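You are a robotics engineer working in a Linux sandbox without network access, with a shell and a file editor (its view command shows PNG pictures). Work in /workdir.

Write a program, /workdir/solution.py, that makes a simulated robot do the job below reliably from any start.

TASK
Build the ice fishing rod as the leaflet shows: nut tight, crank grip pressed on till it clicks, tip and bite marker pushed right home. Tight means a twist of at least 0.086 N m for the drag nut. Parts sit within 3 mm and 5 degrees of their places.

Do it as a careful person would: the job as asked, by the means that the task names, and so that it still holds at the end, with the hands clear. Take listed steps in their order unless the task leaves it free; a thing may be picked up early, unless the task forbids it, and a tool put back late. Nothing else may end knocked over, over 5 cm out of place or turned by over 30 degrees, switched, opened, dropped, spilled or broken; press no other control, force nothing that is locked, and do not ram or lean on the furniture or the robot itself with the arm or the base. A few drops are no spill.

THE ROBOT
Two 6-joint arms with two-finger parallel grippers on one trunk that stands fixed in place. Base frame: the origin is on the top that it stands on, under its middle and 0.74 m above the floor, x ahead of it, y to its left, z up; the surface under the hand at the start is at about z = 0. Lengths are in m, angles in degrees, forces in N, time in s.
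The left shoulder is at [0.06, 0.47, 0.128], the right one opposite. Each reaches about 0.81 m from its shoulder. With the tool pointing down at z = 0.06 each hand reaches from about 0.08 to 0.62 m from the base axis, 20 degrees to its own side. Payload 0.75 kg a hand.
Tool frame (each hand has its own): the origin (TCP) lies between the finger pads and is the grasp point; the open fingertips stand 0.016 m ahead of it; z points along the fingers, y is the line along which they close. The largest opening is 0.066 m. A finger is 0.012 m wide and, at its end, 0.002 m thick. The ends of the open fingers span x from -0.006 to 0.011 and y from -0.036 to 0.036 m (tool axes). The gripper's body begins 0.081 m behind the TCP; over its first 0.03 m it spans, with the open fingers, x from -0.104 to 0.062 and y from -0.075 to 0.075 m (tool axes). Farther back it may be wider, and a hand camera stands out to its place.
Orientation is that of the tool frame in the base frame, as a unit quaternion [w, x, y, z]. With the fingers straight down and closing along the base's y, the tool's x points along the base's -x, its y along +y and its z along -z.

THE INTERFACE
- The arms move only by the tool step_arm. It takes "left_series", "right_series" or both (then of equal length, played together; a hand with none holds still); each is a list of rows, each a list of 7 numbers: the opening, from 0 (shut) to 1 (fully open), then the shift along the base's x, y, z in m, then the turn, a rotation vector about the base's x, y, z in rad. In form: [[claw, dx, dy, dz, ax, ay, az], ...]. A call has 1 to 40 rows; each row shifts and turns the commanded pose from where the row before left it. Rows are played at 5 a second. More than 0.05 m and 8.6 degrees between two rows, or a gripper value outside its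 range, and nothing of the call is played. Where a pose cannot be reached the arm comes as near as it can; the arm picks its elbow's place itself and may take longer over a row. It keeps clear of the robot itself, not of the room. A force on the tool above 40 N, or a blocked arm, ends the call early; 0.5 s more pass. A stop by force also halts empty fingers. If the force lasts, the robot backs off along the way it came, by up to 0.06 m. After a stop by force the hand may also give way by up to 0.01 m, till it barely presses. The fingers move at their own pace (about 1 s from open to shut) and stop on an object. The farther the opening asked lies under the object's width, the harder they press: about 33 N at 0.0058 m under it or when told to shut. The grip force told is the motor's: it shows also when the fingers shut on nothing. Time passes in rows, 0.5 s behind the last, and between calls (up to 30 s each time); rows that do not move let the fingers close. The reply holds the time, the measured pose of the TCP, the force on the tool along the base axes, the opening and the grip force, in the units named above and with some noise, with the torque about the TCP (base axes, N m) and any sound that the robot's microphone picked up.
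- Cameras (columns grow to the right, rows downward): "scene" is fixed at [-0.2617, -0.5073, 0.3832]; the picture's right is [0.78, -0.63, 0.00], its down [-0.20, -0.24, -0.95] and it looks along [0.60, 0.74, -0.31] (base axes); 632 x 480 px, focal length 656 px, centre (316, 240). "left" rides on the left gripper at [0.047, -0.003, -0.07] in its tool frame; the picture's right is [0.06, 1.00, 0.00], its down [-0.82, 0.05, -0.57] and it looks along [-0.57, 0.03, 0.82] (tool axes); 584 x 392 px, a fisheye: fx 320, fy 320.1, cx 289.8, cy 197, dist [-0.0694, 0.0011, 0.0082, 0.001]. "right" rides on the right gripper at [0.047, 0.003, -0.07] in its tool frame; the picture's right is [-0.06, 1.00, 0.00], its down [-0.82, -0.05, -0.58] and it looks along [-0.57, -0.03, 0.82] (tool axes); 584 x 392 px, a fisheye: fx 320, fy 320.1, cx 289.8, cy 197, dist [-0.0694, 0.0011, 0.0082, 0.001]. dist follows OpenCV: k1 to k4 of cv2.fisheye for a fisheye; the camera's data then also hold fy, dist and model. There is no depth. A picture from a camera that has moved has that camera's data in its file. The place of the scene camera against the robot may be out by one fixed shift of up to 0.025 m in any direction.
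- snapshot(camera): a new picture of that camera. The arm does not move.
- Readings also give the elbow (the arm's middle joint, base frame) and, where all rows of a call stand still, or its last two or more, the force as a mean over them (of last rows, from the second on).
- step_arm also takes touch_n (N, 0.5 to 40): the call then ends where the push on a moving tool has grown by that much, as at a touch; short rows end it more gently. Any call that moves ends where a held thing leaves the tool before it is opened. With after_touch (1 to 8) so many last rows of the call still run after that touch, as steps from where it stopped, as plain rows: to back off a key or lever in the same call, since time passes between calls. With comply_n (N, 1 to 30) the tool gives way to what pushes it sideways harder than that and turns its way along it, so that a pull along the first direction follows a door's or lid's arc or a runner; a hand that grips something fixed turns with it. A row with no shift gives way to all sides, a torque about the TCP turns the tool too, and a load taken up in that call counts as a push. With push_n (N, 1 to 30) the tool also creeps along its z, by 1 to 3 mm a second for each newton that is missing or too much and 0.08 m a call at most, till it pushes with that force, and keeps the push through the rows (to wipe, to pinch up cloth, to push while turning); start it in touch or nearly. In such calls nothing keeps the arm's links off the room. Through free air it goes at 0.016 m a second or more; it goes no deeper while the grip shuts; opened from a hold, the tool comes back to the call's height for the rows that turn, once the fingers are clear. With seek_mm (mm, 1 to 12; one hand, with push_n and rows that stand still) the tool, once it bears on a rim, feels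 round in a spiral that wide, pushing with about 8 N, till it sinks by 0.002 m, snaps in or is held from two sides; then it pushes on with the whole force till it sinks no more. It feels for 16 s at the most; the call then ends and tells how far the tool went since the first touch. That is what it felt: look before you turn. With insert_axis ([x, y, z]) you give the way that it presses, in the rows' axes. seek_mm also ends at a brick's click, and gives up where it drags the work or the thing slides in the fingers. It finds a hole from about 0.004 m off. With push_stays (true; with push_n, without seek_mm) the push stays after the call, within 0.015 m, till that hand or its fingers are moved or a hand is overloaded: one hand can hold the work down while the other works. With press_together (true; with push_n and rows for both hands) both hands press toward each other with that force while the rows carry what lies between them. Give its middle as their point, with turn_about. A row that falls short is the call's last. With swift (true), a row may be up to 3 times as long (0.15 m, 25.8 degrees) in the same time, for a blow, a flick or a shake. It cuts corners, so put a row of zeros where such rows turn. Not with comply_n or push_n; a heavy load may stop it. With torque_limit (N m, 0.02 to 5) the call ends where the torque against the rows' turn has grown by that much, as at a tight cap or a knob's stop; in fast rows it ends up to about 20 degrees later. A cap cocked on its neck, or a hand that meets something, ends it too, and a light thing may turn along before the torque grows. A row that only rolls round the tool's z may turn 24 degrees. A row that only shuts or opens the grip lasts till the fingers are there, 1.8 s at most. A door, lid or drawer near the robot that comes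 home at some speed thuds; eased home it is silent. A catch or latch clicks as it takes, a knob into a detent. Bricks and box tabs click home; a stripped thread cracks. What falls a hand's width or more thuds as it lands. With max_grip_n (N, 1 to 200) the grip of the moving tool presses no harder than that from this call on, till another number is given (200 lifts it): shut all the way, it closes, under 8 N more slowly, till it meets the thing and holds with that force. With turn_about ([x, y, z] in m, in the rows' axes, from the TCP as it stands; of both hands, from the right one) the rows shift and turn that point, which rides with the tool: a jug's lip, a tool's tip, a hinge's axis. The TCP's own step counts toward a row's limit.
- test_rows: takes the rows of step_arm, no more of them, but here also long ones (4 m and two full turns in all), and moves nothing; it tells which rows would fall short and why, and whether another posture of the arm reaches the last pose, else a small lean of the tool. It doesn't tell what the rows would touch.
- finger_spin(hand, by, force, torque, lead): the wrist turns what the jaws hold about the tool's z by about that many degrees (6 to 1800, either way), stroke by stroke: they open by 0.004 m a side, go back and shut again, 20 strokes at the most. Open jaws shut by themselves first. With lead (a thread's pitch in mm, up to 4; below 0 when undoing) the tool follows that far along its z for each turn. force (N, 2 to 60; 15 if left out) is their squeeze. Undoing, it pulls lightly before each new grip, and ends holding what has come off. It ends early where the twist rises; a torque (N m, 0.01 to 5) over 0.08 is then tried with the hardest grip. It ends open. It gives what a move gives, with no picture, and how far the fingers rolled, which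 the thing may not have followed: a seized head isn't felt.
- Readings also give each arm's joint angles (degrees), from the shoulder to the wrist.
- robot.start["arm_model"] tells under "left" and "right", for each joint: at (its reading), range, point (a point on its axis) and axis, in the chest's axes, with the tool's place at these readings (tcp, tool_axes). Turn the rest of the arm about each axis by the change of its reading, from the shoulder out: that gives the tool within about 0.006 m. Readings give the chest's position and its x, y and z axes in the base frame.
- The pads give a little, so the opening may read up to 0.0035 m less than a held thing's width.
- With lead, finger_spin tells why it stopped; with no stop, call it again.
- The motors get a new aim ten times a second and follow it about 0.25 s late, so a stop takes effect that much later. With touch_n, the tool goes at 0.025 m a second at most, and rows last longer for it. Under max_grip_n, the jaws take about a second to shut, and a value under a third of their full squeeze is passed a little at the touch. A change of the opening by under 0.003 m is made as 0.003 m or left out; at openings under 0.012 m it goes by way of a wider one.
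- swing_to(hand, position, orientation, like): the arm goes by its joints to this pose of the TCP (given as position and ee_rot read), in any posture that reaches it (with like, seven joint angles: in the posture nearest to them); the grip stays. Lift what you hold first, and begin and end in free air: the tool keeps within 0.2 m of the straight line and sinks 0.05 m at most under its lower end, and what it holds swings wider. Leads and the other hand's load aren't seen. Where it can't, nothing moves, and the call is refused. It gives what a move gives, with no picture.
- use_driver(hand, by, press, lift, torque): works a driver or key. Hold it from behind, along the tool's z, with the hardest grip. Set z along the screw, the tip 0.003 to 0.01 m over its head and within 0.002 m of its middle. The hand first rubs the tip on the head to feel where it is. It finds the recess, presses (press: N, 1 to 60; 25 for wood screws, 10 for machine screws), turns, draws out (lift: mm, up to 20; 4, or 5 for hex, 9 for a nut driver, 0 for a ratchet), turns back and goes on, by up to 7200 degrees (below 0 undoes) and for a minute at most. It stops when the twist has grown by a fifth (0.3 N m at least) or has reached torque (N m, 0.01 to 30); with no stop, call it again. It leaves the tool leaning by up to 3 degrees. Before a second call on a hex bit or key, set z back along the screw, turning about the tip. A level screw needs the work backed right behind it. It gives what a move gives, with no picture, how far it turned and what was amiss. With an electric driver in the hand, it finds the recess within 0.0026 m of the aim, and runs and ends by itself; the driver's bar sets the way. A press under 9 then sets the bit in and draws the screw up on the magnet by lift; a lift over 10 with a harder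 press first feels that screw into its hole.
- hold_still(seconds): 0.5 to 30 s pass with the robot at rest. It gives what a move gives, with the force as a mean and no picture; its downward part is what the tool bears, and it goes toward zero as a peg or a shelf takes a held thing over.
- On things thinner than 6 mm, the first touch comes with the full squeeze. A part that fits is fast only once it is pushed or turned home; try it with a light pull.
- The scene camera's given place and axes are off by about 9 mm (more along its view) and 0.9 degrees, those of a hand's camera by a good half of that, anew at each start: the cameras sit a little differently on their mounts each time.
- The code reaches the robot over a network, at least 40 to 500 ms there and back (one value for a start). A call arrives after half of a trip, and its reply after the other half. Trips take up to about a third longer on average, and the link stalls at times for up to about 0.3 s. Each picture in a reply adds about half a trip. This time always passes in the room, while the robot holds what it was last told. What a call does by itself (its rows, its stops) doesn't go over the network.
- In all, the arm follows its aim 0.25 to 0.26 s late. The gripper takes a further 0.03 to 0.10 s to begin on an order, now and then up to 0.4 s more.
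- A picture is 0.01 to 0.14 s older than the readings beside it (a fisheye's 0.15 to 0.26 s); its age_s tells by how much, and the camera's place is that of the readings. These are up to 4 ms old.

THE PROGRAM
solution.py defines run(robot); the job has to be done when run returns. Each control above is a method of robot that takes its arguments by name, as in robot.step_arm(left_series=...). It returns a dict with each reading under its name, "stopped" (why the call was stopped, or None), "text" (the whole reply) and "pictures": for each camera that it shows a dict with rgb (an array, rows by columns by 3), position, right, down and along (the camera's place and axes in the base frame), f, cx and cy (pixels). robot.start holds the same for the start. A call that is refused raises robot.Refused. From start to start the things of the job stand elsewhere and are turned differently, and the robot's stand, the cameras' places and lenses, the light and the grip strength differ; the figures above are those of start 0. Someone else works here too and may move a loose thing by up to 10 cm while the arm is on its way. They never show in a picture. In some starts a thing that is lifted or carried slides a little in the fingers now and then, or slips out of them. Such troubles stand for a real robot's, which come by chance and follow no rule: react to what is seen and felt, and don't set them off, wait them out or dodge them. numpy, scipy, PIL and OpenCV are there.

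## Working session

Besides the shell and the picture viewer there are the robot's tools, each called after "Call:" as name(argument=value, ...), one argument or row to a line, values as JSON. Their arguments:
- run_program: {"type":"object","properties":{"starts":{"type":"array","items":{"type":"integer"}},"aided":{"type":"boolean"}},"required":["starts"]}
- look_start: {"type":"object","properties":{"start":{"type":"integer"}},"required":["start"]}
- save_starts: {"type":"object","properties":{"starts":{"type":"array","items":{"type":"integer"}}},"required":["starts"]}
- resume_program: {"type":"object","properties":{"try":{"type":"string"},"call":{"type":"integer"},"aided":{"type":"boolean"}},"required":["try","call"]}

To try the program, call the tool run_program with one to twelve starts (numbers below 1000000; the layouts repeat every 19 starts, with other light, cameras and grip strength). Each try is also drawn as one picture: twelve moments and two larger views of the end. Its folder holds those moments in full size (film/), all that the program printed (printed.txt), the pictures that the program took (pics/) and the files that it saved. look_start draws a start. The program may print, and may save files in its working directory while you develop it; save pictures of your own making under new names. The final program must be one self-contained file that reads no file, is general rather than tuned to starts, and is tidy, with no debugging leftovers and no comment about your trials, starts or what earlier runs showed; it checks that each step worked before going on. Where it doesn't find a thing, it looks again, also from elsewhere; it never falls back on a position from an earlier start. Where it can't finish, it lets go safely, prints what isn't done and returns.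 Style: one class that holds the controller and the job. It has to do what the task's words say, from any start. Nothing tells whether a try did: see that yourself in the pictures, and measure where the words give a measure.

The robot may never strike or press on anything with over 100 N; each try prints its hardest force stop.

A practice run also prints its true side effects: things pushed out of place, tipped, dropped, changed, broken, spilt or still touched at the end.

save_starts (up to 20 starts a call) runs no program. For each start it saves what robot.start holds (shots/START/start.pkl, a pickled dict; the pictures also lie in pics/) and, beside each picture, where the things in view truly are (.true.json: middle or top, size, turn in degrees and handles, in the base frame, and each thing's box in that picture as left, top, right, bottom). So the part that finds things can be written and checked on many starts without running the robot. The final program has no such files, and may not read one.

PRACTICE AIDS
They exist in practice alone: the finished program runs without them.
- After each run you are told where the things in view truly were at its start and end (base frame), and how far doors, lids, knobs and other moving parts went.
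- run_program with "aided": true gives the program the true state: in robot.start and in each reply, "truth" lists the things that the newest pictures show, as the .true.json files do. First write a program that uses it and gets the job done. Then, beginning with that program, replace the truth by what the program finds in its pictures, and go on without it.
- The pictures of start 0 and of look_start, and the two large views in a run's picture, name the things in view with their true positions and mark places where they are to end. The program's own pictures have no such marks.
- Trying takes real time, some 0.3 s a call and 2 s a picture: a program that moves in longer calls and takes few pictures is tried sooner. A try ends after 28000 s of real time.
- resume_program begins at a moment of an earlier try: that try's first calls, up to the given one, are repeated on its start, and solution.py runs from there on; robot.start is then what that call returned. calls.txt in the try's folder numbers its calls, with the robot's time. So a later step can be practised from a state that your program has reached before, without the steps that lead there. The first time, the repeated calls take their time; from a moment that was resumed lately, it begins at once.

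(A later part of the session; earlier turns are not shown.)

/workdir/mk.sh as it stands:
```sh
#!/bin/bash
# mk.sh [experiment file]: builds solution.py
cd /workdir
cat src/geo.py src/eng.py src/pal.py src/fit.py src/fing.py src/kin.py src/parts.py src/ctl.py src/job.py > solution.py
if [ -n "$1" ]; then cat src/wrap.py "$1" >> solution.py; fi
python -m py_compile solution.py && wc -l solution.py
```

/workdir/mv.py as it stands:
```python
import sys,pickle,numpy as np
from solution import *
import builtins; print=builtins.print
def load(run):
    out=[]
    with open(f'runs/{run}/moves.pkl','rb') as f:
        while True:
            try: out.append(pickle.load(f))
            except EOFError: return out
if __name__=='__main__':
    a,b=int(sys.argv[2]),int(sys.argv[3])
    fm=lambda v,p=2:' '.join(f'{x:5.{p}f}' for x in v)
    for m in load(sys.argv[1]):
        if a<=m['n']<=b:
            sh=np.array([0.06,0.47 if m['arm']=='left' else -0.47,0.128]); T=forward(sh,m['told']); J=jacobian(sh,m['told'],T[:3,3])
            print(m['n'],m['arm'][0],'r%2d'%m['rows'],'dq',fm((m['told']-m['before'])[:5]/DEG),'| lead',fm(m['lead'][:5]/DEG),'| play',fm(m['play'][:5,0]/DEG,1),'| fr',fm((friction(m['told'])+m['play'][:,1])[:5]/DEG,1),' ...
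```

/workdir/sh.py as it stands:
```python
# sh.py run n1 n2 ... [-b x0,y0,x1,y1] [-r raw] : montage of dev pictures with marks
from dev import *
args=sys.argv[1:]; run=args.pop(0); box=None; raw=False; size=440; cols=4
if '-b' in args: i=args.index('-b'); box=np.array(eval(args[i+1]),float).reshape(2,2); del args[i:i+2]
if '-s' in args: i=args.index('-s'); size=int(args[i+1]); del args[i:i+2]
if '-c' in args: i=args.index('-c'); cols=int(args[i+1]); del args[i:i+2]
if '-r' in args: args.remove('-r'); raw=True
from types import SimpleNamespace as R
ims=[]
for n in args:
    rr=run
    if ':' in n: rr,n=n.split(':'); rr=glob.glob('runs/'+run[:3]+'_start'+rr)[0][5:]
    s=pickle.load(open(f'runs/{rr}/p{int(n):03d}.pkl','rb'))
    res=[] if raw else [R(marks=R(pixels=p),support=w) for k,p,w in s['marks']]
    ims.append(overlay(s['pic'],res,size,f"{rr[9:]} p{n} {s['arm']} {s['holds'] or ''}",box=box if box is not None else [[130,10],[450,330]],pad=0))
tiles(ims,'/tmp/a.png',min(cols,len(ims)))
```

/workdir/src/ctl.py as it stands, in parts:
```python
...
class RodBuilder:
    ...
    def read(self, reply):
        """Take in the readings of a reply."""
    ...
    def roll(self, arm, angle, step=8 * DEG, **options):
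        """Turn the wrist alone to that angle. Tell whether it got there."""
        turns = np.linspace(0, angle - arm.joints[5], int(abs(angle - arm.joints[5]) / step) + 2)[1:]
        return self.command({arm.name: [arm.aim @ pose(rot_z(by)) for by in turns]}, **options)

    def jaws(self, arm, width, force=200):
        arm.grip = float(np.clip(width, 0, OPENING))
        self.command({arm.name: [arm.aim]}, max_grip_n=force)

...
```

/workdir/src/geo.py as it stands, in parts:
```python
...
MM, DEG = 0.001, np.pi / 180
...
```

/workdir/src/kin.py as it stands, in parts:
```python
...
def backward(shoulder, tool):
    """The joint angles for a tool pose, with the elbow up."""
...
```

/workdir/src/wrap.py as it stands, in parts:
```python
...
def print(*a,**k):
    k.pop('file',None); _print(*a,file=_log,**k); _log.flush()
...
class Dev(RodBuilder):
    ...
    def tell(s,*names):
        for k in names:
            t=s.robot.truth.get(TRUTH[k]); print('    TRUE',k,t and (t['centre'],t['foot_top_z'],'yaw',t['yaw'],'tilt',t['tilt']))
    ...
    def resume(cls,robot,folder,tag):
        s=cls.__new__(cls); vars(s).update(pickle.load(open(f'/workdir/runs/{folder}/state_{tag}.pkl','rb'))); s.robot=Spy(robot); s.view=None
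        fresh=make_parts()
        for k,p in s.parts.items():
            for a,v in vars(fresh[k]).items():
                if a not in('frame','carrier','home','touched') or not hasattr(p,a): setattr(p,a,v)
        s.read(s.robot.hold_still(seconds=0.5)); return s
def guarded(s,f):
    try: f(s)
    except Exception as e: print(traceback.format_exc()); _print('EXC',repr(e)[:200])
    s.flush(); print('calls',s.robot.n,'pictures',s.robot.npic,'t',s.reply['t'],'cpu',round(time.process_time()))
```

Call:
run_program(
  starts=[0,1,5,6],
  aided=true,
)

```text
start 0: the program ran to its end; ended at 462 s after 354 calls; force stops 0; side effects: jig handle is still touched; picture: runs/016_start0/film.png
truly, at the start (base frame, m): rod handle middle [0.166, 0.079, 0.02], turned -108.0 degrees; cork washer middle [0.365, 0.205, 0.02], turned -79.0 degrees; red line spool middle [0.203, -0.164, 0.012], turned 157.0 degrees; brass washer middle [0.375, 0.151, 0.019], turned -79.0 degrees; yellow rod tip middle [0.371, -0.058, 0.02], turned -123.0 degrees; bite marker middle [0.339, -0.025, 0.02], turned -123.0 degrees; drag nut middle [0.229, 0.296, 0.007], turned -95.0 degrees; crank grip middle [0.335, 0.43, 0.006], turned 140.0 degrees; tip rest middle [0.36, -0.033, 0.011], turned -123.0 degrees; parts board middle [0.362, 0.219, 0.012], turned -79.0 degrees; leaflet middle [0.567, 0.046, 0.133], turned -88.0 degrees
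truly, at the end (base frame, m): rod handle middle [0.229, 0.038, 0.021], turned -90.0 degrees; red line spool middle [0.23, 0.004, 0.024], turned -121.0 degrees; brass washer middle [0.23, 0.003, 0.027], turned 107.0 degrees; yellow rod tip middle [0.371, -0.058, 0.02], turned -123.0 degrees; bite marker middle [0.339, -0.025, 0.02], turned -123.0 degrees; drag nut middle [0.23, 0.005, 0.035], turned 47.0 degrees; tip rest middle [0.36, -0.033, 0.011], turned -123.0 degrees; parts board middle [0.362, 0.219, 0.012], turned -79.0 degrees; leaflet middle [0.567, 0.046, 0.133], turned -88.0 degrees

start 1: the program ran to its end; ended at 704 s after 418 calls; force stops 0; side effects: jig handle is still touched; picture: runs/016_start1/film.png
truly, at the start (base frame, m): rod handle middle [0.242, 0.128, 0.02], turned -72.0 degrees; cork washer middle [0.39, 0.199, 0.02], turned -85.0 degrees; red line spool middle [0.203, -0.101, 0.012], turned -161.0 degrees; brass washer middle [0.395, 0.144, 0.019], turned -85.0 degrees; yellow rod tip middle [0.364, -0.133, 0.02], turned -90.0 degrees; bite marker middle [0.32, -0.122, 0.02], turned -90.0 degrees; drag nut middle [0.285, 0.288, 0.007], turned 32.0 degrees; crank grip middle [0.165, 0.341, 0.006], turned 77.0 degrees; tip rest middle [0.342, -0.118, 0.011], turned -90.0 degrees; leaflet middle [0.549, 0.165, 0.133], turned -88.0 degrees; woolly hat middle [0.571, 0.548, 0.093], turned -75.0 degrees; parts board middle [0.389, 0.214, 0.012], turned -85.0 degrees
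truly, at the end (base frame, m): rod handle middle [0.259, 0.052, 0.023], turned -91.0 degrees; red line spool middle [0.259, 0.019, 0.027], turned -52.0 degrees; brass washer middle [0.259, 0.019, 0.03], turned 32.0 degrees; yellow rod tip middle [0.364, -0.133, 0.02], turned -90.0 degrees; bite marker middle [0.32, -0.122, 0.02], turned -90.0 degrees; drag nut middle [0.258, 0.019, 0.038], turned 71.0 degrees; crank grip middle [0.165, 0.341, 0.006], turned 77.0 degrees; parts board middle [0.389, 0.214, 0.012], turned -85.0 degrees; tip rest middle [0.342, -0.118, 0.011], turned -90.0 degrees; leaflet middle [0.549, 0.165, 0.133], turned -88.0 degrees

start 5: the program ran to its end; ended at 644 s after 380 calls; force stops 0; side effects: jig handle is still touched; picture: runs/016_start5/film.png
truly, at the start (base frame, m): rod handle middle [0.173, 0.19, 0.02], turned -79.0 degrees; cork washer middle [0.356, 0.292, 0.02], turned -96.0 degrees; red line spool middle [0.184, -0.053, 0.012], turned 90.0 degrees; brass washer middle [0.35, 0.238, 0.019], turned -96.0 degrees; yellow rod tip middle [0.368, -0.066, 0.02], turned -100.0 degrees; bite marker middle [0.327, -0.047, 0.02], turned -100.0 degrees; drag nut middle [0.36, 0.337, 0.015], turned -96.0 degrees; crank grip middle [0.511, 0.334, 0.006], turned -168.0 degrees; woolly hat middle [0.57, 0.548, 0.093], turned -75.0 degrees; ice fishing lure middle [0.58, -0.5, 0.006], turned -88.0 degrees; parts board middle [0.357, 0.307, 0.012], turned -96.0 degrees; ice fishing lure middle [0.62, -0.42, 0.006], turned -101.0 degrees; cloudberry jar middle [0.63, -0.82, 0.053], turned -127.0 degrees
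truly, at the end (base frame, m): rod handle middle [0.247, 0.037, 0.021], turned -88.0 degrees; red line spool middle [0.249, 0.004, 0.023], turned 89.0 degrees; brass washer middle [0.248, 0.002, 0.027], turned 136.0 degrees; yellow rod tip middle [0.368, -0.066, 0.02], turned -100.0 degrees; bite marker middle [0.327, -0.047, 0.02], turned -100.0 degrees; drag nut middle [0.256, -0.03, 0.032], turned 15.0 degrees; crank grip middle [0.511, 0.334, 0.006], turned -168.0 degrees; tip rest middle [0.349, -0.047, 0.011], turned -100.0 degrees; parts board middle [0.357, 0.307, 0.012], turned -96.0 degrees; leaflet middle [0.542, 0.049, 0.133], turned -83.0 degrees

start 6: the program ran to its end; ended at 461 s after 316 calls; force stops 0; side effects: jig handle is still touched; picture: runs/016_start6/film.png
truly, at the start (base frame, m): rod handle middle [0.215, 0.297, 0.02], turned -87.0 degrees; cork washer middle [0.435, 0.204, 0.02], turned -92.0 degrees; red line spool middle [0.216, 0.033, 0.012], turned -156.0 degrees; brass washer middle [0.433, 0.149, 0.019], turned -92.0 degrees; yellow rod tip middle [0.447, -0.056, 0.02], turned -94.0 degrees; bite marker middle [0.404, -0.042, 0.02], turned -94.0 degrees; drag nut middle [0.309, 0.257, 0.007], turned 119.0 degrees; crank grip middle [0.373, 0.342, 0.006], turned 108.0 degrees; ice fishing lure middle [0.63, -0.45, 0.006], turned -88.0 degrees; ice fishing lure middle [0.67, -0.37, 0.006], turned -101.0 degrees; woolly hat middle [0.62, 0.598, 0.093], turned -75.0 degrees; parts board middle [0.435, 0.219, 0.012], turned -92.0 degrees; leaflet middle [0.598, 0.159, 0.133], turned -86.0 degrees; cloudberry jar middle [0.68, -0.77, 0.053], turned -127.0 degrees
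truly, at the end (base frame, m): rod handle middle [0.31, 0.044, 0.021], turned -91.0 degrees; red line spool middle [0.309, 0.011, 0.025], turned -166.0 degrees; brass washer middle [0.309, 0.011, 0.027], turned -103.0 degrees; yellow rod tip middle [0.447, -0.056, 0.02], turned -94.0 degrees; bite marker middle [0.404, -0.042, 0.02], turned -94.0 degrees; drag nut middle [0.309, 0.012, 0.035], turned 130.0 degrees; crank grip middle [0.373, 0.342, 0.006], turned 108.0 degrees; tip rest middle [0.426, -0.04, 0.011], turned -94.0 degrees; parts board middle [0.434, 0.22, 0.012], turned -92.0 degrees; leaflet middle [0.598, 0.159, 0.133], turned -86.0 degrees
```

```bash
cd /workdir; sed -n '/checkpoint nuton/,$p' runs/016_start0/log.txt | grep -v "jaws\|TRUE spool\|TRUE nut" | cut -c1-170; for s in 1 5 6; do echo ==== $s;  sed -n '/checkpoint held/,$p' runs/016_start$s/log.txt | grep "rolled\|again\|centred\|Trace\|Mishap\|!!" | cut -c1-150 | head -14; done
```

```text
== checkpoint nuton call 273 t 264.5 zero L [ 0.5  0.1 -0.7 -1.9  0.6  0.6] R [ 0.8  0.2  0.2 -3.  -0.1 -1.2]
  [276] p43 track handle ok 0.91/0.72 s1 err [-0.4 -3.   0. ] yaw -0.2
== checkpoint held call 284 t 280.1 zero L [ 0.5 -0.  -0.5 -1.9  0.4  0.5] R [ 0.8  0.3  0.2 -3.  -0.1 -1.2]
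  [288] p44 track handle ok 0.83/0.35 s0 err [-0.3 -2.8  0. ] yaw -0.5
  [288] p44 track nut ok 0.77/1.00 s1 err [-0.4 -3.3 -1.1] on handle [ 0.1  0.  32.9] axis [ 0.1  0.2 57.3] TRUE z [0.034, 0.048] tilt 0
  [293] p45 track handle ok 0.85/0.48 s0 err [-0.6 -3.4  0. ] yaw -0.6
  [293] p45 track nut ok 0.59/1.00 s2 err [-0.5 -3.4 -0.1] on handle [-0.1  0.2 32.9] axis [ 0.3 -0.2 57.3] TRUE z [0.033, 0.048] tilt 0
   down J6 -153.6 tq [ 26. -10. -10.] f [-1.3, -1.2, -7.7] pos [-0.2  0.4 35.6] w 39.6 L tq [ 22. -15.   4.]
   centred J6 -153.3 tq [-25.  19.   4.] f [5.5, 13.5, 1.3] pos [-0.5  1.  34.7] w 39.6 L tq [ 20. -14.   8.]
   shut J6 -153.1 tq [ 5.  8. -3.] f [0.9, 3.0, 0.3] pos [ 1.3  0.  33.9] w 23.7 L tq [10. -9. 12.]
   rolled True J6 155.9 tq [-11.  22.   1.] f [0.5, -2.3, 0.2] pos [ 0.5  1.3 35.5] w 23.7 L tq [-16.  11.  -6.]
   back J6 -153.5 tq [-24.  -1.  -5.] f [3.1, 9.3, 1.1] pos [-1.5  2.3 38.4] w 30.9 L tq [ 0. 11. -2.]
  [303] p46 track handle ok 0.85/0.50 s1 err [-1.3 -3.5  0.1] yaw -0.5
  [303] p46 track nut FAIL 0.40/1.00 s0 err [-1.1 -3.4 -1. ] on handle [-0.1  0.1 32.9] axis [ 0.3 -0.2 57.3] TRUE z [0.034, 0.048] tilt 0
   again J6 -153.7 tq [-19.  14.   2.] f [2.5, 7.3, 0.6] pos [ 0.8 -0.4 33.7] w 30.9 L tq [-1. 13. -4.]
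   shut J6 -153.6 tq [-17.  17.  -1.] f [5.5, 15.1, 0.4] pos [ 0.4  0.  32.4] w 24.3 L tq [-6. 11. -5.]
   rolled True J6 156.1 tq [10. 15.  0.] f [-1.8, -4.0, -0.2] pos [ 0.6 -0.1 34.2] w 24.3 L tq [-14.   4.  -5.]
   back J6 -153.7 tq [-25.   8.   0.] f [1.8, 3.6, -0.4] pos [ 0.6  0.8 36.7] w 31.2 L tq [ 0. 19. -5.]
  [311] p47 track handle ok 0.86/0.49 s1 err [-0.5 -2.7  0.1] yaw -0.6
  [311] p47 track nut ok 0.52/0.95 s2 err [ 0.1 -3.4 -1.5] on handle [-0.1  0.1 31.3] axis [ 0.3 -0.1 57.3] TRUE z [0.033, 0.047] tilt 0
   shut J6 -154.1 tq [22. -5. -5.] f [-2.2, -7.1, 0.5] pos [ 0.4  0.6 36.3] w 24.3 L tq [-9. 20. -1.]
   rolled True J6 155.9 tq [34. -6. -1.] f [-3.3, -10.4, 0.1] pos [-0.   0.7 36. ] w 24.3 L tq [ -4. -21.   5.]
   back J6 -153.7 tq [-14.  -7.  -4.] f [0.7, 2.0, 1.2] pos [-0.8  2.  39.3] w 31.5 L tq [3. 9. 1.]
  [317] p48 track handle ok 0.88/0.49 s0 err [-1.  -3.5  0.1] yaw -0.4
  [317] p48 track nut ok 0.53/1.00 s1 err [-0.6 -3.3 -0.4] on handle [-0.1  0.1 30.4] axis [ 0.2 -0.1 57.3] TRUE z [0.031, 0.045] tilt 0
   again J6 -153.8 tq [26. -6. -4.] f [-2.0, -6.3, -3.6] pos [-0.1 -0.1 35.5] w 31.5 L tq [ 8. 10.  2.]
   shut J6 -153.8 tq [12. -9.  2.] f [-0.8, -0.7, -0.7] pos [-0.4  0.3 35.5] w 23.7 L tq [  9. -18.   2.]
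   rolled True J6 156.0 tq [37. -9.  0.] f [-3.2, -5.9, -0.3] pos [-0.2  0.3 34.6] w 23.7 L tq [ -7. -23.   6.]
   back J6 -153.4 tq [  6. -13.  -2.] f [-2.7, -6.9, -1.7] pos [ 0.7  1.8 37.6] w 30.9 L tq [ 4. 14. -4.]
  [325] p49 track handle ok 0.89/0.50 s1 err [-1.  -2.4  0.1] yaw -0.4
  [325] p49 track nut ok 0.45/0.95 s2 err [-0.6 -2.5 -0.4] on handle [-0.1  0.1 29.5] axis [ 0.1 -0.1 57.3] TRUE z [0.03, 0.044] tilt 0
   again J6 -153.5 tq [30. -9.  3.] f [-3.0, -3.8, -2.7] pos [ 0.6  0.1 33.5] w 30.9 L tq [-5.  6. -5.]
   shut J6 -153.5 tq [ 36. -17.  -7.] f [-3.7, -6.5, -0.6] pos [ 0.4  0.1 33.5] w 24.0 L tq [ 1. -6.  1.]
   rolled True J6 156.3 tq [27. -9.  0.] f [-4.0, -9.4, 0.2] pos [ 1.   0.5 33.2] w 24.0 L tq [-14. -19.   2.]
   back J6 -153.1 tq [-24.  19.  -5.] f [-0.1, -3.1, 0.1] pos [ 1.3  1.1 36.2] w 30.9 L tq [ 2. 17. -6.]
  [338] p50 track handle ok 0.88/0.48 s0 err [-1.1 -3.5  0.1] yaw -0.4
  [338] p50 track nut ok 0.44/0.95 s1 err [-0.5 -2.5 -0.3] on handle [-0.1  0.1 28.6] axis [ 0.  -0.1 57.3] TRUE z [0.029, 0.043] tilt 0
   shut J6 -153.8 tq [18. -1. -6.] f [-1.6, -4.8, -0.3] pos [ 1.1  0.3 36.5] w 24.3 L tq [-11.  20.  -1.]
   rolled True J6 155.7 tq [ 36. -19.   3.] f [-1.8, -4.3, 0.0] pos [ 1.3  0.6 33.9] w 23.7 L tq [ 8. -6. -8.]
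   back J6 -153.5 tq [ 23. -18.  -3.] f [-1.0, -2.9, -0.4] pos [ 0.2  1.4 38.6] w 30.9 L tq [ -2.   3. -11.]
  [344] p51 track handle ok 0.89/0.48 s0 err [-0.8 -3.4  0. ] yaw -0.4
  [344] p51 track nut ok 0.50/1.00 s1 err [-0.3 -3.3 -0. ] on handle [-0.1  0.1 27.9] axis [-0.  -0.1 57.3] TRUE z [0.028, 0.042] tilt 0
   again J6 -153.7 tq [ 27. -13.   4.] f [-2.4, -4.5, -2.2] pos [ 0.7  0.5 34.2] w 30.9 L tq [-3.  1. -9.]
   shut J6 -153.7 tq [32. -5. -5.] f [-2.2, -5.1, 0.6] pos [-0.   0.2 35.2] w 24.3 L tq [-2.  2. -3.]
  [350] step_arm !! stopped in row 18 (right hand): the torque grew by the amount asked; the commanded pose is now the measured one ['stopped in row 18 (right hand): the 
   rolled False J6 -19.7 tq [ 24. -25. -12.] f [-1.8, -2.4, 0.5] pos [-1.1  0.5 33.3] w 24.0 L tq [ 19.  12. -20.]
== checkpoint stopped call 350 t 455.5 zero L [ 0.5 -0.  -0.5 -1.9  0.4  0.6] R [ 1.   0.4  0.2 -3.4  0.1 -1.2]
   back J6 -154.2 tq [28. -8. -5.] f [-6.2, -16.6, -1.5] pos [ 0.1 -0.8 38.3] w 30.9 L tq [ 12.   0. -12.]
  [354] p52 track handle ok 0.87/0.45 s1 err [-1.2 -2.8  0. ] yaw -0.3
  [354] p52 track nut ok 0.46/1.00 s0 err [-1.8 -2.9 -0.5] on handle [-0.1  0.  27.4] axis [-0.  -0.  57.3] TRUE z [0.028, 0.042] tilt 1
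== checkpoint spun call 354 t 461.4 zero L [ 0.5  0.  -0.5 -1.9  0.4  0.6] R [ 1.   0.4  0.2 -3.4  0.1 -1.2]
calls 354 pictures 52 t 461.4 cpu 12
==== 1
   centred J6 -154.3 tq [ 22. -17.   1.] f [-2.6, -10.5, -2.9] pos [-0.2  0.5 36.4] w 39.8 L tq [-7. -3.  6.]
   rolled True J6 155.7 tq [-24.  12.   1.] f [-1.4, -5.3, 0.8] pos [-0.1  1.8 41.1] w 24.2 L tq [-6. -2. 13.]
   again J6 -154.2 tq [-1.  5. -1.] f [1.6, 1.4, -1.4] pos [ 0.1  0.4 35.4] w 31.2 L tq [ 3. 10.  4.]
   rolled True J6 155.8 tq [-22.   7.   2.] f [1.4, 4.0, 0.5] pos [ 0.5  0.1 37. ] w 23.8 L tq [-3.  2.  7.]
   again J6 -153.8 tq [ 26. -14.  -5.] f [-6.4, -13.3, -3.5] pos [-0.7 -0.1 36.2] w 30.8 L tq [ 5. 15. -2.]
   rolled True J6 155.5 tq [ 24. -11.   4.] f [-3.4, -11.7, 0.6] pos [-0.5  0.1 34.8] w 23.8 L tq [ -9. -24.   1.]
   again J6 -154.0 tq [-21.  17.   2.] f [-1.1, -3.4, -2.4] pos [-0.5  0.6 37.5] w 30.8 L tq [-1.  6. -7.]
   rolled True J6 155.8 tq [-15.   7.  -2.] f [-3.6, -9.3, -1.9] pos [-2.3 -0.1 39.6] w 24.2 L tq [ -1. -12.   0.]
   again J6 -154.0 tq [-13.  15.   1.] f [2.9, 6.1, -0.2] pos [ 2.8 -2.  34.2] w 31.2 L tq [-1. 16. -1.]
   rolled True J6 155.9 tq [19. -2.  2.] f [-4.6, -13.9, 0.2] pos [ 3.1 -0.7 35.3] w 23.8 L tq [-14.  -3. -11.]
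   again J6 -154.4 tq [-11.   9.  -2.] f [4.5, 9.4, 0.3] pos [-0.7  0.4 34.5] w 30.8 L tq [  5.  15. -18.]
   rolled True J6 155.8 tq [ 5. -4.  1.] f [-2.9, -9.7, 0.2] pos [-0.3  0.9 36.6] w 24.2 L tq [-1. 19. -9.]
   again J6 -154.1 tq [ 5.  6. -1.] f [3.1, 4.3, -0.3] pos [-0.4 -0.7 34.9] w 31.2 L tq [  2.  16. -10.]
   rolled True J6 155.7 tq [-29.  28.   8.] f [-1.6, -4.8, 0.5] pos [ 0.2  0.8 36.9] w 24.2 L tq [-9. -7. -2.]
==== 5
   centred J6 -155.3 tq [26. -5. -2.] f [0.4, 0.2, -2.0] pos [ 0.4  0.3 35.8] w 39.9 L tq [-9. 13. -2.]
   rolled True J6 154.4 tq [ 4. 11.  1.] f [-0.8, -3.0, 0.2] pos [ 1.7  0.9 34.7] w 4.6 L tq [-10.  16.  -6.]
   rolled True J6 154.5 tq [16. -9.  6.] f [-2.5, -4.7, -0.3] pos [ 1.   0.8 35.7] w 4.6 L tq [ -5.   1. -14.]
   rolled True J6 154.6 tq [4. 1. 3.] f [-5.8, -11.8, 1.1] pos [ 1.5  0.6 36.8] w 4.6 L tq [ -6.  12. -10.]
   rolled True J6 154.4 tq [0. 1. 1.] f [-1.6, -4.8, -0.2] pos [ 1.4  0.4 35.4] w 4.6 L tq [  0.   3. -14.]
   rolled True J6 154.5 tq [10.  2.  1.] f [-1.5, -5.1, -0.3] pos [ 1.6  0.4 36.1] w 4.6 L tq [  2.   7. -18.]
   again J6 -155.4 tq [31. -9. -2.] f [-3.9, -10.6, -3.6] pos [-0.5  0.1 35.6] w 30.8 L tq [  1.   1. -16.]
   rolled True J6 154.3 tq [-18.  18.   3.] f [-0.1, -3.3, 0.3] pos [ 0.1  0.7 35.3] w 4.6 L tq [  2.   1. -11.]
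   again J6 -155.1 tq [24. -7.  1.] f [-0.2, -1.5, -3.3] pos [ 0.7 -0.1 35.7] w 30.4 L tq [ 0.  2. -7.]
   rolled True J6 154.6 tq [27. -2.  0.] f [-4.1, -12.9, -0.4] pos [ 1.3 -0.1 34.9] w 4.6 L tq [-4. 11. -7.]
   again J6 -155.7 tq [-23.  19.   0.] f [2.1, 4.5, -0.3] pos [-0.8  0.8 35.3] w 30.8 L tq [-5.  2. -5.]
   rolled True J6 154.7 tq [3. 7. 2.] f [-1.0, -2.0, 0.0] pos [-0.2  0.4 35.2] w 4.6 L tq [-2.  8. -5.]
   rolled True J6 154.6 tq [19. -1.  5.] f [-3.1, -7.2, -1.3] pos [-0.1  1.1 35.9] w 4.6 L tq [  5.   2. -13.]
   again J6 -155.0 tq [-17.  15.   5.] f [1.2, 3.4, -0.6] pos [ 0.5 -1.  34.5] w 30.4 L tq [ -2.   2. -10.]
==== 6
   centred J6 -155.0 tq [ 4. -4. -2.] f [-3.5, -5.8, -3.3] pos [-0.3 -0.1 34.7] w 40.0 L tq [ 12.  19. -16.]
   rolled True J6 154.7 tq [ 17. -24.   4.] f [-5.1, -10.9, 0.2] pos [-0.4  0.4 36.2] w 23.7 L tq [  9.  28. -21.]
   rolled True J6 154.2 tq [ 20. -30.   3.] f [-3.5, -7.1, 0.1] pos [-0.7  0.1 36.1] w 24.2 L tq [ 14.  27. -22.]
   again J6 -154.7 tq [21. -2.  0.] f [0.6, 1.0, -2.0] pos [ 0.1 -0.6 34.4] w 31.2 L tq [  6.  24. -11.]
   rolled True J6 154.4 tq [-30.   9.   7.] f [5.0, 8.8, 0.3] pos [ 0.3  0.1 34.6] w 24.2 L tq [  3.  25. -11.]
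   again J6 -155.3 tq [32. -8. -3.] f [-5.4, -10.5, -3.6] pos [ 0.5  0.2 35.5] w 31.2 L tq [ 9. 21.  0.]
   rolled True J6 154.5 tq [-29.  15.   6.] f [2.3, 5.3, 0.2] pos [-0.2 -0.5 37.8] w 23.7 L tq [-27.  27.  -4.]
   rolled True J6 154.2 tq [-21.  11.   3.] f [-0.4, -1.0, 0.8] pos [ 0.5 -0.5 36.8] w 23.9 L tq [-18.  22.  -2.]
   again J6 -155.1 tq [-17.  -3.   4.] f [-3.7, -5.5, -1.5] pos [-0.   0.  35.4] w 30.7 L tq [ 8. 12.  2.]
   rolled True J6 154.3 tq [ 17. -28.   3.] f [-4.5, -8.3, -0.9] pos [-0.1 -0.4 34.8] w 24.2 L tq [  4.  13. -21.]
   rolled True J6 153.8 tq [ 25. -27.  18.] f [-9.7, -17.6, 0.8] pos [-0.1  0.1 37.7] w 24.2 L tq [-22.  16. -22.]
  [312] step_arm !! stopped in row 3 (right hand): the torque grew by the amount asked; the commanded pose is now the measured one ['stopped in row 3 
   rolled False J6 -144.4 tq [ 28.  -5. -21.] f [-4.4, -7.6, -0.2] pos [ 0.3 -1.2 36.3] w 23.9 L tq [-9. 22.  9.]
```

```bash
cd /workdir; sed -i 's/^from solution import \*/exec(open("src\/geo.py").read()+open("src\/kin.py").read())/' mv.py
sed -i "s/'| p',fm(T\[:3,3\]\/MM,1))/'| p',fm(T[:3,3]\/MM,1),'f',fm(m['w'][:3],1),'g%.0f'%(m['grip']*1e3))/; s/'| fr',fm((friction(m\['told'\])+m\['play'\]\[:,1\])\[:5\]\/DEG,1),//" mv.py; python mv.py 016_start0 294 325; sed -n '296,303p' runs/016_start0/calls.txt
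```

```text
296 298.6 s step_arm
297 299.4 s step_arm
298 301.3 s step_arm
299 313.7 s step_arm
300 314.7 s step_arm
301 323.1 s step_arm
302 324.2 s hold_still
303 324.2 s snapshotTraceback (most recent call last):
  File "/workdir/mv.py", line 15, in <module>
    sh=np.array([0.06,0.47 if m['arm']=='left' else -0.47,0.128]); T=forward(sh,m['told']); J=jacobian(sh,m['told'],T[:3,3])
                                                                                              ~~~~~~~~^^^^^^^^^^^^^^^^^^^^^^
  File "<string>", line 106, in jacobian
NameError: name 'difference' is not defined
```

```bash
cd /workdir; sed -n '/checkpoint brass/,/checkpoint held/p' runs/016_start5/log.txt | cut -c1-200; grep -n "TRUE nut" runs/016_start5/log.txt | head -2
```

```text
== checkpoint brass call 198 t 207.9 zero L [ 0.2  0.2 -0.5 -1.8  2.   1.5] R [0. 0. 0. 0. 0. 0.]
  [201] p30 track nut ok 0.83/1.00 s2 err [-4.2 -3.6  0.7]
  [204] p31 track nut ok 0.76/1.00 s1 err [-4.4 -3.6  1. ]
  [210] p32 track nut ok 0.68/1.00 s0 err [-4.3 -3.5  1. ]
    before grip nut [ 0.2 -0.1 15.9]
  [216] jaws left 0 -> 23.4 force 32.8
  [219] p33 track nut ok 0.75/0.75 s0 err [-4.1 -4.2  0.8] in hand [ 0.2 -0.1 16. ] axis [  1.    0.5 -57.3]
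  [222] p34 track nut ok 0.83/0.74 s0 err [-8.4 -3.2  0.6] in hand [ 0.1 -0.1 16.2] axis [  0.7   0.4 -57.3]
  [222] p34 track handle ok 0.83/0.42 s0 err [-7.4 -3.1 -0. ] yaw -0.5
  [233] p35 track nut ok 0.77/0.75 s0 err [-8.2 -2.5  0.5] in hand [ 0.1 -0.1 16.3] axis [  0.6   0.4 -57.3]
  [233] p35 track handle ok 0.84/0.43 s0 err [-7.6 -2.9 -0. ] yaw -0.6
   nut left 7.9295633973599715
  [240] jaws left 31 -> 31.5 force 0.1
  [243] p36 track handle ok 0.77/0.53 s0 err [-7.3 -2.9 -0. ] yaw -0.5
  [243] p36 track nut FAIL 0.07/1.00 s0 err [-13.1  29.3   7.9] on handle [-0.  0. 33.] axis [-0.   0.  57.3] TRUE z [0.025, 0.039] tilt 180
== checkpoint nuton call 243 t 255.1 zero L [ 0.2  0.1 -0.5 -1.8  1.9  1.4] R [0. 0. 0. 0. 0. 0.]
  [246] p37 track handle ok 0.91/0.70 s1 err [-7.5 -3.8 -0. ] yaw -0.5
  [252] jaws left 0 -> 25.9 force 33.1
== checkpoint held call 253 t 271.0 zero L [ 0.2  0.1 -0.4 -1.8  1.8  1.4] R [0. 0. 0. 0. 0. 0.]
107:    TRUE nut ([0.253, -0.029, 0.032], [0.025, 0.039], 'yaw', 18.0, 'tilt', 180)
116:    TRUE nut ([0.255, -0.03, 0.032], [0.025, 0.039], 'yaw', 15.0, 'tilt', 180)
```

```bash
cd /workdir; sed -i 's/+open("src\/kin.py").read())/+open("src\/fit.py").read()+open("src\/kin.py").read())/' mv.py; python mv.py 016_start0 294 325; python mv.py 016_start5 222 240
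```

```text
294 r r 4 dq -0.29  0.86  2.16 -0.02 -2.77 | lead -0.31  0.53  0.64  0.32 -1.74 | play  -0.2  -1.2   0.8   0.3  -2.1 | JtF -0.00  1.22  0.59 | p 225.9   4.8  58.3 f   0.9   2.6   4.7 g40
295 r r 1 dq  0.17  0.40  0.02 -0.06 -0.02 | lead  0.02  0.28  0.34  0.38 -1.72 | play  -0.1  -1.0   0.6   0.3  -1.9 | JtF  0.07 -0.16 -0.84 | p 224.5   4.7  54.7 f  -3.5 -11.0   1.0 g40
296 r r 1 dq -0.06  0.09 -0.54 -0.01  0.45 | lead -0.34 -2.46  0.81  0.39 -2.17 | play  -0.2  -1.0   0.6   0.3  -1.9 | JtF -0.18 -1.90 -0.73 | p 225.4   5.5  56.6 f  -1.3  -1.2  -7.7 g40
297 r r 1 dq -0.05  0.02  0.15 -0.01 -0.34 | lead -0.10 -1.08  0.57  0.33 -1.60 | play  -0.2  -1.1   0.7   0.3  -1.9 | JtF  0.17  0.82  1.26 | p 226.0   5.7  55.7 f   5.5  13.5   1.3 g40
298 r r 1 dq  0.07 -0.03  0.23 -0.06  0.20 | lead -0.17 -1.05  0.34  0.39 -1.81 | play  -0.2  -1.1   0.7   0.3  -1.9 | JtF -0.03  0.18  0.27 | p 225.0   4.1  54.8 f   0.9   3.0   0.3 g0
299 r r39 dq -0.03 -0.28  0.30 -0.19 -0.50 | lead -0.14 -0.77  0.04  0.58 -1.31 | play  -0.2  -1.1   0.7   0.3  -1.9 | JtF  0.27 -0.02 -0.14 | p 226.0   4.3  55.7 f   0.5  -2.3   0.2 g0
300 r r 1 dq -0.03  0.06 -0.11  0.05  0.15 | lead -0.11 -0.83  0.15  0.53 -1.47 | play  -0.2  -1.1   0.7   0.3  -1.9 | JtF  0.12 -0.71 -0.65 | p 226.1   4.2  55.7 f  -1.5  -5.9  -2.1 g31
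301 r r39 dq -0.10  0.01 -0.60  0.18  0.24 | lead -0.01 -0.84  0.75  0.35 -1.70 | play  -0.2  -1.1   0.7   0.3  -1.9 | JtF -0.03  0.59  0.86 | p 227.1   6.2  58.7 f   3.1   9.3   1.1 g31
304 r r 1 dq  0.14  0.33  0.02  0.03  0.29 | lead -0.02  0.26  0.37  0.63 -1.68 | play  -0.2  -1.1   0.7   0.3  -1.9 | JtF  0.02 -0.46 -1.06 | p 225.3   5.2  55.7 f  -4.3 -12.7   0.0 g31
305 r r 1 dq -0.02 -0.00  0.02  0.01  0.14 | lead -0.16 -1.06  0.62  0.38 -1.95 | play  -0.2  -1.1   0.6   0.4  -1.8 | JtF -0.01  0.41  0.66 | p 225.2   4.6  55.6 f   2.5   7.3   0.6 g31
306 r r 1 dq  0.00  0.11  0.06 -0.09 -0.26 | lead -0.17 -1.18  0.56  0.47 -1.70 | play  -0.2  -1.1   0.6   0.4  -1.8 | JtF  0.05  0.66  1.31 | p 225.6   4.9  54.3 f   5.5  15.1   0.4 g0
307 r r39 dq  0.04 -0.37  0.53 -0.02 -0.43 | lead -0.20 -0.81  0.03  0.49 -1.27 | play  -0.2  -1.1   0.6   0.4  -1.8 | JtF -0.09 -0.20 -0.36 | p 225.1   4.3  54.9 f  -1.8  -4.0  -0.2 g0
308 r r 1 dq  0.04 -0.03  0.05 -0.16 -0.08 | lead -0.24 -0.78 -0.01  0.65 -1.19 | play  -0.2  -1.1   0.6   0.4  -1.8 | JtF  0.13  0.06  0.47 | p 225.3   4.3  54.9 f   2.7   6.0  -0.7 g31
309 r r39 dq -0.22  0.00 -0.51  0.34  0.69 | lead -0.03 -0.78  0.50  0.31 -1.87 | play  -0.2  -1.1   0.6   0.4  -1.8 | JtF  0.11  0.04  0.28 | p 226.1   4.3  57.5 f   1.8   3.6  -0.4 g31
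312 r r 1 dq  0.08 -0.04 -0.03  0.00  0.07 | lead -0.11 -0.74  0.54  0.30 -1.95 | play  -0.2  -1.1   0.6   0.4  -1.8 | JtF  0.06 -0.13 -0.55 | p 225.4   4.5  58.0 f  -2.2  -7.1   0.5 g0
313 r r39 dq  0.04 -0.17  0.49 -0.21 -0.79 | lead -0.15 -0.58  0.05  0.51 -1.16 | play  -0.2  -1.1   0.6   0.4  -1.8 | JtF  0.07 -0.35 -0.86 | p 225.9   4.8  57.0 f  -3.3 -10.4   0.1 g0
314 r r 1 dq  0.05 -0.04  0.02 -0.12  0.04 | lead -0.20 -0.54  0.03  0.64 -1.20 | play  -0.2  -1.1   0.6   0.4  -1.8 | JtF  0.10 -1.32 -1.20 | p 225.8   4.6  57.2 f  -3.3 -10.8  -3.9 g31
315 r r39 dq -0.20  0.09 -0.77  0.22  0.71 | lead  0.00 -0.63  0.79  0.42 -1.92 | play  -0.2  -1.1   0.6   0.4  -1.8 | JtF -0.00  0.36  0.26 | p 227.2   5.5  60.3 f   0.7   2.0   1.2 g31
318 r r 1 dq -0.01  0.49 -0.11  0.37  0.09 | lead  0.06  0.44  0.32  0.42 -1.42 | play  -0.2  -1.1   0.6   0.4  -1.8 | JtF -0.17  0.70  0.13 | p 226.0   5.6  56.6 f  -1.2  -1.1   3.1 g31
319 r r 1 dq  0.03 -0.02  0.05 -0.09  0.05 | lead -0.19 -0.99  0.54  0.39 -1.75 | play  -0.2  -1.0   0.6   0.3  -1.7 | JtF  0.04 -1.09 -0.81 | p 225.9   5.2  56.5 f  -2.0  -6.3  -3.6 g31
320 r r 1 dq -0.06  0.02 -0.04  0.08 -0.07 | lead -0.13 -1.02  0.57  0.31 -1.68 | play  -0.2  -1.0   0.6   0.3  -1.7 | JtF -0.12 -0.20 -0.13 | p 226.3   5.5  56.5 f  -0.8  -0.7  -0.7 g0
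321 r r39 dq  0.14 -0.26  0.61 -0.30 -0.66 | lead -0.27 -0.75 -0.04  0.61 -1.02 | play  -0.2  -1.0   0.6   0.3  -1.7 | JtF -0.24 -0.30 -0.55 | p 225.9   5.1  55.7 f  -3.2  -5.9  -0.3 g0
322 r r 1 dq  0.00 -0.09  0.13 -0.02  0.21 | lead -0.27 -0.67 -0.17  0.63 -1.23 | play  -0.2  -1.0   0.6   0.3  -1.7 | JtF  0.03 -0.72 -0.53 | p 225.5   3.9  55.8 f  -1.3  -4.1  -2.4 g31
323 r r39 dq -0.29 -0.01 -0.55  0.23  0.54 | lead  0.02 -0.66  0.39  0.40 -1.77 | play  -0.2  -1.0   0.6   0.3  -1.7 | JtF -0.05 -0.65 -0.72 | p 227.5   4.2  58.7 f  -2.7  -6.9  -1.7 g31
223 l r 2 dq  0.26  0.38  1.46 -0.60 -2.39 | lead -0.05  0.21  0.46 -0.05 -0.85 | play   0.0  -0.9  -0.1  -0.2  -0.5 | JtF  0.18  1.59  0.84 | p 246.9  -2.2  67.2 f   1.0  -4.7   6.0 g0
224 l r 1 dq -0.04 -0.47  0.42 -0.13 -0.18 | lead -0.28 -2.04  0.22  0.08 -0.68 | play  -0.1  -1.1   0.1  -0.1  -0.6 | JtF  0.15  0.68  1.67 | p 245.8  -1.6  69.2 f   7.3 -20.4   0.3 g0
225 l r 1 dq -0.28  0.22 -0.09  0.01 -0.13 | lead -0.02  0.26 -0.34  0.07 -0.55 | play  -0.2  -0.9  -0.0  -0.1  -0.6 | JtF -0.11 -0.79 -1.36 | p 243.7  -3.1  67.7 f  -5.5  15.5  -1.3 g0
226 l r 1 dq -0.02  0.04  0.07  0.20  0.02 | lead  0.25  0.16  0.35 -0.12 -0.57 | play  -0.1  -0.9  -0.0  -0.1  -0.6 | JtF  0.22  1.37  0.81 | p 244.0  -2.5  67.0 f   1.0  -5.3   5.0 g0
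227 l r 1 dq  0.18 -0.08  0.20 -0.10 -0.19 | lead  0.15 -2.08  0.15 -0.02 -0.38 | play   0.0  -0.9  -0.0  -0.1  -0.6 | JtF  0.16  0.56  1.62 | p 245.1  -1.8  66.7 f   7.2 -20.3  -0.3 g0
228 l r 1 dq  0.04 -0.00 -0.01 -0.00  0.02 | lead  0.15 -2.17  0.14 -0.02 -0.40 | play   0.0  -0.9  -0.1  -0.1  -0.6 | JtF  0.14 -0.52  0.68 | p 245.4  -1.7  66.8 f   4.1 -12.1  -3.7 g0
229 l r 1 dq  0.00  0.00  0.00  0.00  0.00 | lead  0.16 -2.20  0.11 -0.02 -0.40 | play   0.0  -0.9  -0.1  -0.1  -0.6 | JtF -0.02 -1.10 -0.07 | p 245.4  -1.7  66.8 f   1.7  -4.1  -5.1 g0
230 l r 1 dq  0.03 -0.00  0.01 -0.00 -0.00 | lead  0.14 -2.23  0.08 -0.02 -0.39 | play   0.0  -1.0  -0.1  -0.1  -0.6 | JtF  0.20 -0.89  0.33 | p 245.6  -1.6  66.8 f   2.6  -9.0  -4.8 g0
231 l r 1 dq  0.00 -0.02  0.03  0.00 -0.01 | lead  0.12 -2.24  0.02 -0.02 -0.38 | play   0.0  -1.0  -0.1  -0.1  -0.6 | JtF  0.17 -1.18 -0.04 | p 245.6  -1.5  66.8 f   1.2  -5.1  -5.5 g0
234 l r 1 dq -0.08 -0.03 -0.07 -0.10  0.04 | lead -0.13 -2.25  0.04  0.19 -0.32 | play   0.0  -1.0  -0.1  -0.1  -0.6 | JtF -0.08 -0.82  0.56 | p 244.7  -2.1  67.4 f   4.9 -11.5  -4.9 g0
235 l r 1 dq  0.02 -0.20  0.17  0.23 -0.10 | lead  0.20 -2.08  0.13 -0.04 -0.22 | play   0.0  -1.0  -0.1   0.1  -0.6 | JtF  0.35  0.71  1.67 | p 245.5  -1.5  68.3 f   6.4 -20.5   0.4 g0
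236 l r 1 dq -0.11  0.34 -0.01  0.05 -0.58 | lead -0.04  0.14  0.21 -0.04 -0.42 | play   0.0  -1.0  -0.1   0.1  -0.6 | JtF -0.20  0.62  0.01 | p 245.3  -3.4  65.4 f  -0.2   3.0   2.9 g0
237 l r 1 dq -0.06  0.17 -0.07  0.03  0.05 | lead  0.31  0.10  0.57 -0.07 -0.63 | play   0.1  -1.0  -0.1   0.1  -0.4 | JtF  0.31  3.77  2.22 | p 244.9  -3.5  64.2 f   4.0 -14.1  13.7 g0
238 l r 1 dq  0.01 -0.07  0.12 -0.03 -0.21 | lead  0.34  0.17  0.72  0.07 -0.65 | play   0.1  -1.0   0.0   0.1  -0.4 | JtF  0.30  3.93  2.25 | p 245.0  -3.7  64.2 f   3.9 -13.7  14.4 g0
239 l r 1 dq  0.01 -0.18  0.33  0.04 -0.40 | lead  0.37  0.39  0.53  0.03 -0.28 | play   0.1  -1.0   0.2   0.1  -0.4 | JtF  0.44  3.67  2.07 | p 245.2  -3.6  64.2 f   2.8 -12.6  13.5 g0
240 l r 1 dq -0.02  0.01 -0.01  0.17 -0.03 | lead  0.39  0.39  0.54 -0.13 -0.25 | play   0.2  -0.9   0.2   0.1  -0.3 | JtF  0.02  0.51  0.38 | p 245.6  -3.6  64.2 f   1.1  -3.0   1.7 g31
```

```bash
cd /workdir; cat > exp/e7.py <<'E'
def job(s):
    a=s.right; nut=s.parts['nut']
    def show(t):
        tq=[];lq=[]
        for i in range(4): s.read(s.robot.hold_still(seconds=0.5)); tq.append(s.reply['right_torque'][2]*100); lq.append(s.reply['left_torque'][2]*100)
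        print('  ',t,'J6 %.1f'%(a.told[5]/DEG),'lead %.2f'%((backward(a.shoulder,a.aim)-a.told)[5]/DEG),'tq %.1f'%np.mean(tq),np.array(tq),'L %.1f'%np.mean(lq),'w %.1f'%(a.width/MM))
    def truth(): s.robot.snapshot(camera='right'); s.tell('nut','handle')
    show('stop'); truth(); s.jaws(a,0,200); show('hard')
    for k in range(30):
        s.roll(a,a.joints[5]+(3 if k<16 else 8)*DEG,3*DEG); show('roll')
        if k%5==4: truth()
def run(robot): guarded(Dev.resume(robot,'016_start0','stopped'),job)
E
./mk.sh exp/e7.py
```

```text
1284 solution.py
```

Call:
resume_program(
  try="016_start0",
  call=350,
  aided=true,
)

```text
start 0: the program ran to its end; ended at 626 s after 167 calls; force stops 0; side effects: jig handle is still touched; picture: runs/017_start0/film.png
truly, at the start (base frame, m): rod handle middle [0.166, 0.079, 0.02], turned -108.0 degrees; cork washer middle [0.365, 0.205, 0.02], turned -79.0 degrees; red line spool middle [0.203, -0.164, 0.012], turned 157.0 degrees; brass washer middle [0.375, 0.151, 0.019], turned -79.0 degrees; yellow rod tip middle [0.371, -0.058, 0.02], turned -123.0 degrees; bite marker middle [0.339, -0.025, 0.02], turned -123.0 degrees; drag nut middle [0.229, 0.296, 0.007], turned -95.0 degrees; crank grip middle [0.335, 0.43, 0.006], turned 140.0 degrees; tip rest middle [0.36, -0.033, 0.011], turned -123.0 degrees; parts board middle [0.362, 0.219, 0.012], turned -79.0 degrees; leaflet middle [0.567, 0.046, 0.133], turned -88.0 degrees
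truly, at the end (base frame, m): rod handle middle [0.236, 0.04, 0.022], turned -87.0 degrees; cork washer middle [0.237, 0.007, 0.011], turned -29.0 degrees; red line spool middle [0.238, 0.007, 0.025], turned -120.0 degrees; brass washer middle [0.238, 0.005, 0.028], turned 108.0 degrees; yellow rod tip middle [0.371, -0.058, 0.02], turned -123.0 degrees; bite marker middle [0.339, -0.025, 0.02], turned -123.0 degrees; drag nut middle [0.238, 0.007, 0.036], turned 28.0 degrees; crank grip middle [0.335, 0.43, 0.006], turned 140.0 degrees; parts board middle [0.362, 0.219, 0.012], turned -79.0 degrees; tip rest middle [0.36, -0.033, 0.011], turned -123.0 degrees; leaflet middle [0.567, 0.046, 0.133], turned -88.0 degrees
```

```bash
cd /workdir; cut -c1-200 runs/017_start0/log.txt
```

```text
   stop J6 -20.0 lead 0.34 tq -8.5 [-9. -9. -8. -8.] L -15.2 w 23.7
    TRUE nut ([0.229, 0.005, 0.035], [0.028, 0.042], 'yaw', 47.0, 'tilt', 1)
    TRUE handle ([0.229, 0.038, 0.021], [0.0, 0.042], 'yaw', -90.0, 'tilt', 1)
  [7] jaws right 0 -> 23.4 force 32.0
   hard J6 -20.2 lead 0.52 tq -8.8 [ -9.  -8. -12.  -6.] L -14.8 w 23.4
   roll J6 -18.1 lead 1.43 tq 13.0 [17. 14. 11. 10.] L -15.0 w 23.4
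   roll J6 -15.2 lead 1.52 tq 16.2 [18. 19. 18. 10.] L -14.8 w 23.4
   roll J6 -12.1 lead 1.40 tq 21.0 [25. 24. 19. 16.] L -14.0 w 23.4
   roll J6 -9.1 lead 1.39 tq 21.0 [22. 22. 22. 18.] L -12.5 w 23.4
   roll J6 -5.9 lead 1.22 tq 23.5 [31. 26. 18. 19.] L -14.5 w 23.4
    TRUE nut ([0.228, 0.005, 0.036], [0.029, 0.043], 'yaw', 34.0, 'tilt', 0)
    TRUE handle ([0.228, 0.038, 0.022], [0.001, 0.042], 'yaw', -90.0, 'tilt', 0)
   roll J6 -3.0 lead 1.30 tq 26.0 [30. 27. 23. 24.] L -15.0 w 23.4
   roll J6 0.3 lead 1.08 tq 27.5 [35. 30. 27. 18.] L -15.8 w 23.4
   roll J6 3.0 lead 1.34 tq 26.5 [31. 28. 28. 19.] L -1.0 w 23.4
   roll J6 6.1 lead 1.28 tq 30.8 [38. 32. 28. 25.] L -10.0 w 23.4
   roll J6 9.0 lead 1.31 tq 27.0 [34. 30. 21. 23.] L -11.5 w 23.7
    TRUE nut ([0.226, 0.006, 0.036], [0.029, 0.043], 'yaw', 25.0, 'tilt', 0)
    TRUE handle ([0.226, 0.039, 0.022], [0.001, 0.042], 'yaw', -91.0, 'tilt', 0)
   roll J6 11.9 lead 1.41 tq 28.2 [32. 32. 24. 25.] L -12.5 w 23.7
   roll J6 15.1 lead 1.26 tq 25.0 [31. 25. 23. 21.] L -13.8 w 23.7
   roll J6 18.5 lead 0.84 tq 21.0 [24. 23. 19. 18.] L -12.2 w 23.7
   roll J6 21.9 lead 0.44 tq 18.0 [20. 16. 20. 16.] L -8.2 w 23.7
   roll J6 24.8 lead 0.56 tq 18.8 [19. 20. 19. 17.] L -12.5 w 23.7
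    TRUE nut ([0.227, 0.006, 0.037], [0.03, 0.044], 'yaw', 25.0, 'tilt', 1)
    TRUE handle ([0.227, 0.039, 0.022], [0.001, 0.044], 'yaw', -91.0, 'tilt', 1)
   roll J6 28.0 lead 0.31 tq 12.0 [11. 14. 13. 10.] L -8.8 w 23.4
   roll J6 35.7 lead 0.59 tq 30.2 [36. 33. 26. 26.] L -19.8 w 23.4
   roll J6 43.6 lead 0.76 tq 25.0 [29. 26. 24. 21.] L -19.8 w 23.7
   roll J6 52.3 lead 0.08 tq 7.0 [ 9. 10.  4.  5.] L -3.5 w 23.1
   roll J6 60.0 lead 0.30 tq 22.5 [25. 25. 22. 18.] L -0.8 w 22.8
    TRUE nut ([0.23, 0.007, 0.038], [0.03, 0.045], 'yaw', 25.0, 'tilt', 1)
    TRUE handle ([0.23, 0.039, 0.023], [0.0, 0.046], 'yaw', -90.0, 'tilt', 1)
   roll J6 68.8 lead -0.51 tq -7.0 [-6. -5. -9. -8.] L 20.8 w 21.3
   roll J6 76.4 lead -0.06 tq 6.2 [11.  6.  4.  4.] L 24.2 w 20.4
  [126] step_arm !! stopped in row 3 (right hand): the held thing left the tool; the commanded pose is now the measured one ['stopped in row 3 (right hand): the held thing left the tool; the commanded
   roll J6 83.8 lead 0.10 tq -1.5 [-1. -2.  0. -3.] L 21.2 w 0.0
   roll J6 91.6 lead 0.29 tq 2.2 [5. 0. 3. 1.] L 21.8 w 0.0
   roll J6 99.8 lead 0.11 tq 1.0 [0. 3. 0. 1.] L 22.5 w 0.0
    TRUE nut ([0.239, 0.007, 0.036], [0.028, 0.043], 'yaw', 28.0, 'tilt', 2)
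    TRUE handle ([0.237, 0.04, 0.022], [0.0, 0.044], 'yaw', -87.0, 'tilt', 2)
   roll J6 108.0 lead -0.10 tq 4.8 [4. 6. 3. 6.] L 22.5 w 0.0
   roll J6 116.3 lead -0.43 tq 0.8 [2. 0. 1. 0.] L 20.5 w 0.0
   roll J6 124.2 lead -0.33 tq 0.0 [ 1.  0.  1. -2.] L 19.2 w 0.0
   roll J6 132.2 lead -0.36 tq 5.0 [4. 5. 5. 6.] L 23.5 w 0.0
   roll J6 140.4 lead -0.49 tq 5.8 [5. 5. 9. 4.] L 22.5 w 0.0
    TRUE nut ([0.238, 0.007, 0.036], [0.028, 0.043], 'yaw', 28.0, 'tilt', 2)
    TRUE handle ([0.236, 0.04, 0.022], [0.0, 0.044], 'yaw', -87.0, 'tilt', 2)
calls 167 pictures 7 t 625.7 cpu 1
```

```bash
cd /workdir; python sh.py 016_start0 42 43 44 52 1:45 1:46 6:38 6:40 -r -s 400; grep -n "checkpoint nuton\|checkpoint held" runs/016_start[16]/log.txt | cut -c1-80; grep -c . runs/016_start1/log.txt
```

```text
runs/016_start1/log.txt:90:== checkpoint nuton call 291 t 407.3 zero L [ 0.6  0.
runs/016_start1/log.txt:93:== checkpoint held call 301 t 426.5 zero L [ 0.6  0.2
runs/016_start6/log.txt:92:== checkpoint nuton call 231 t 240.0 zero L [ 0.9 -0.
runs/016_start6/log.txt:95:== checkpoint held call 240 t 255.6 zero L [ 0.9 -0.3
182
```

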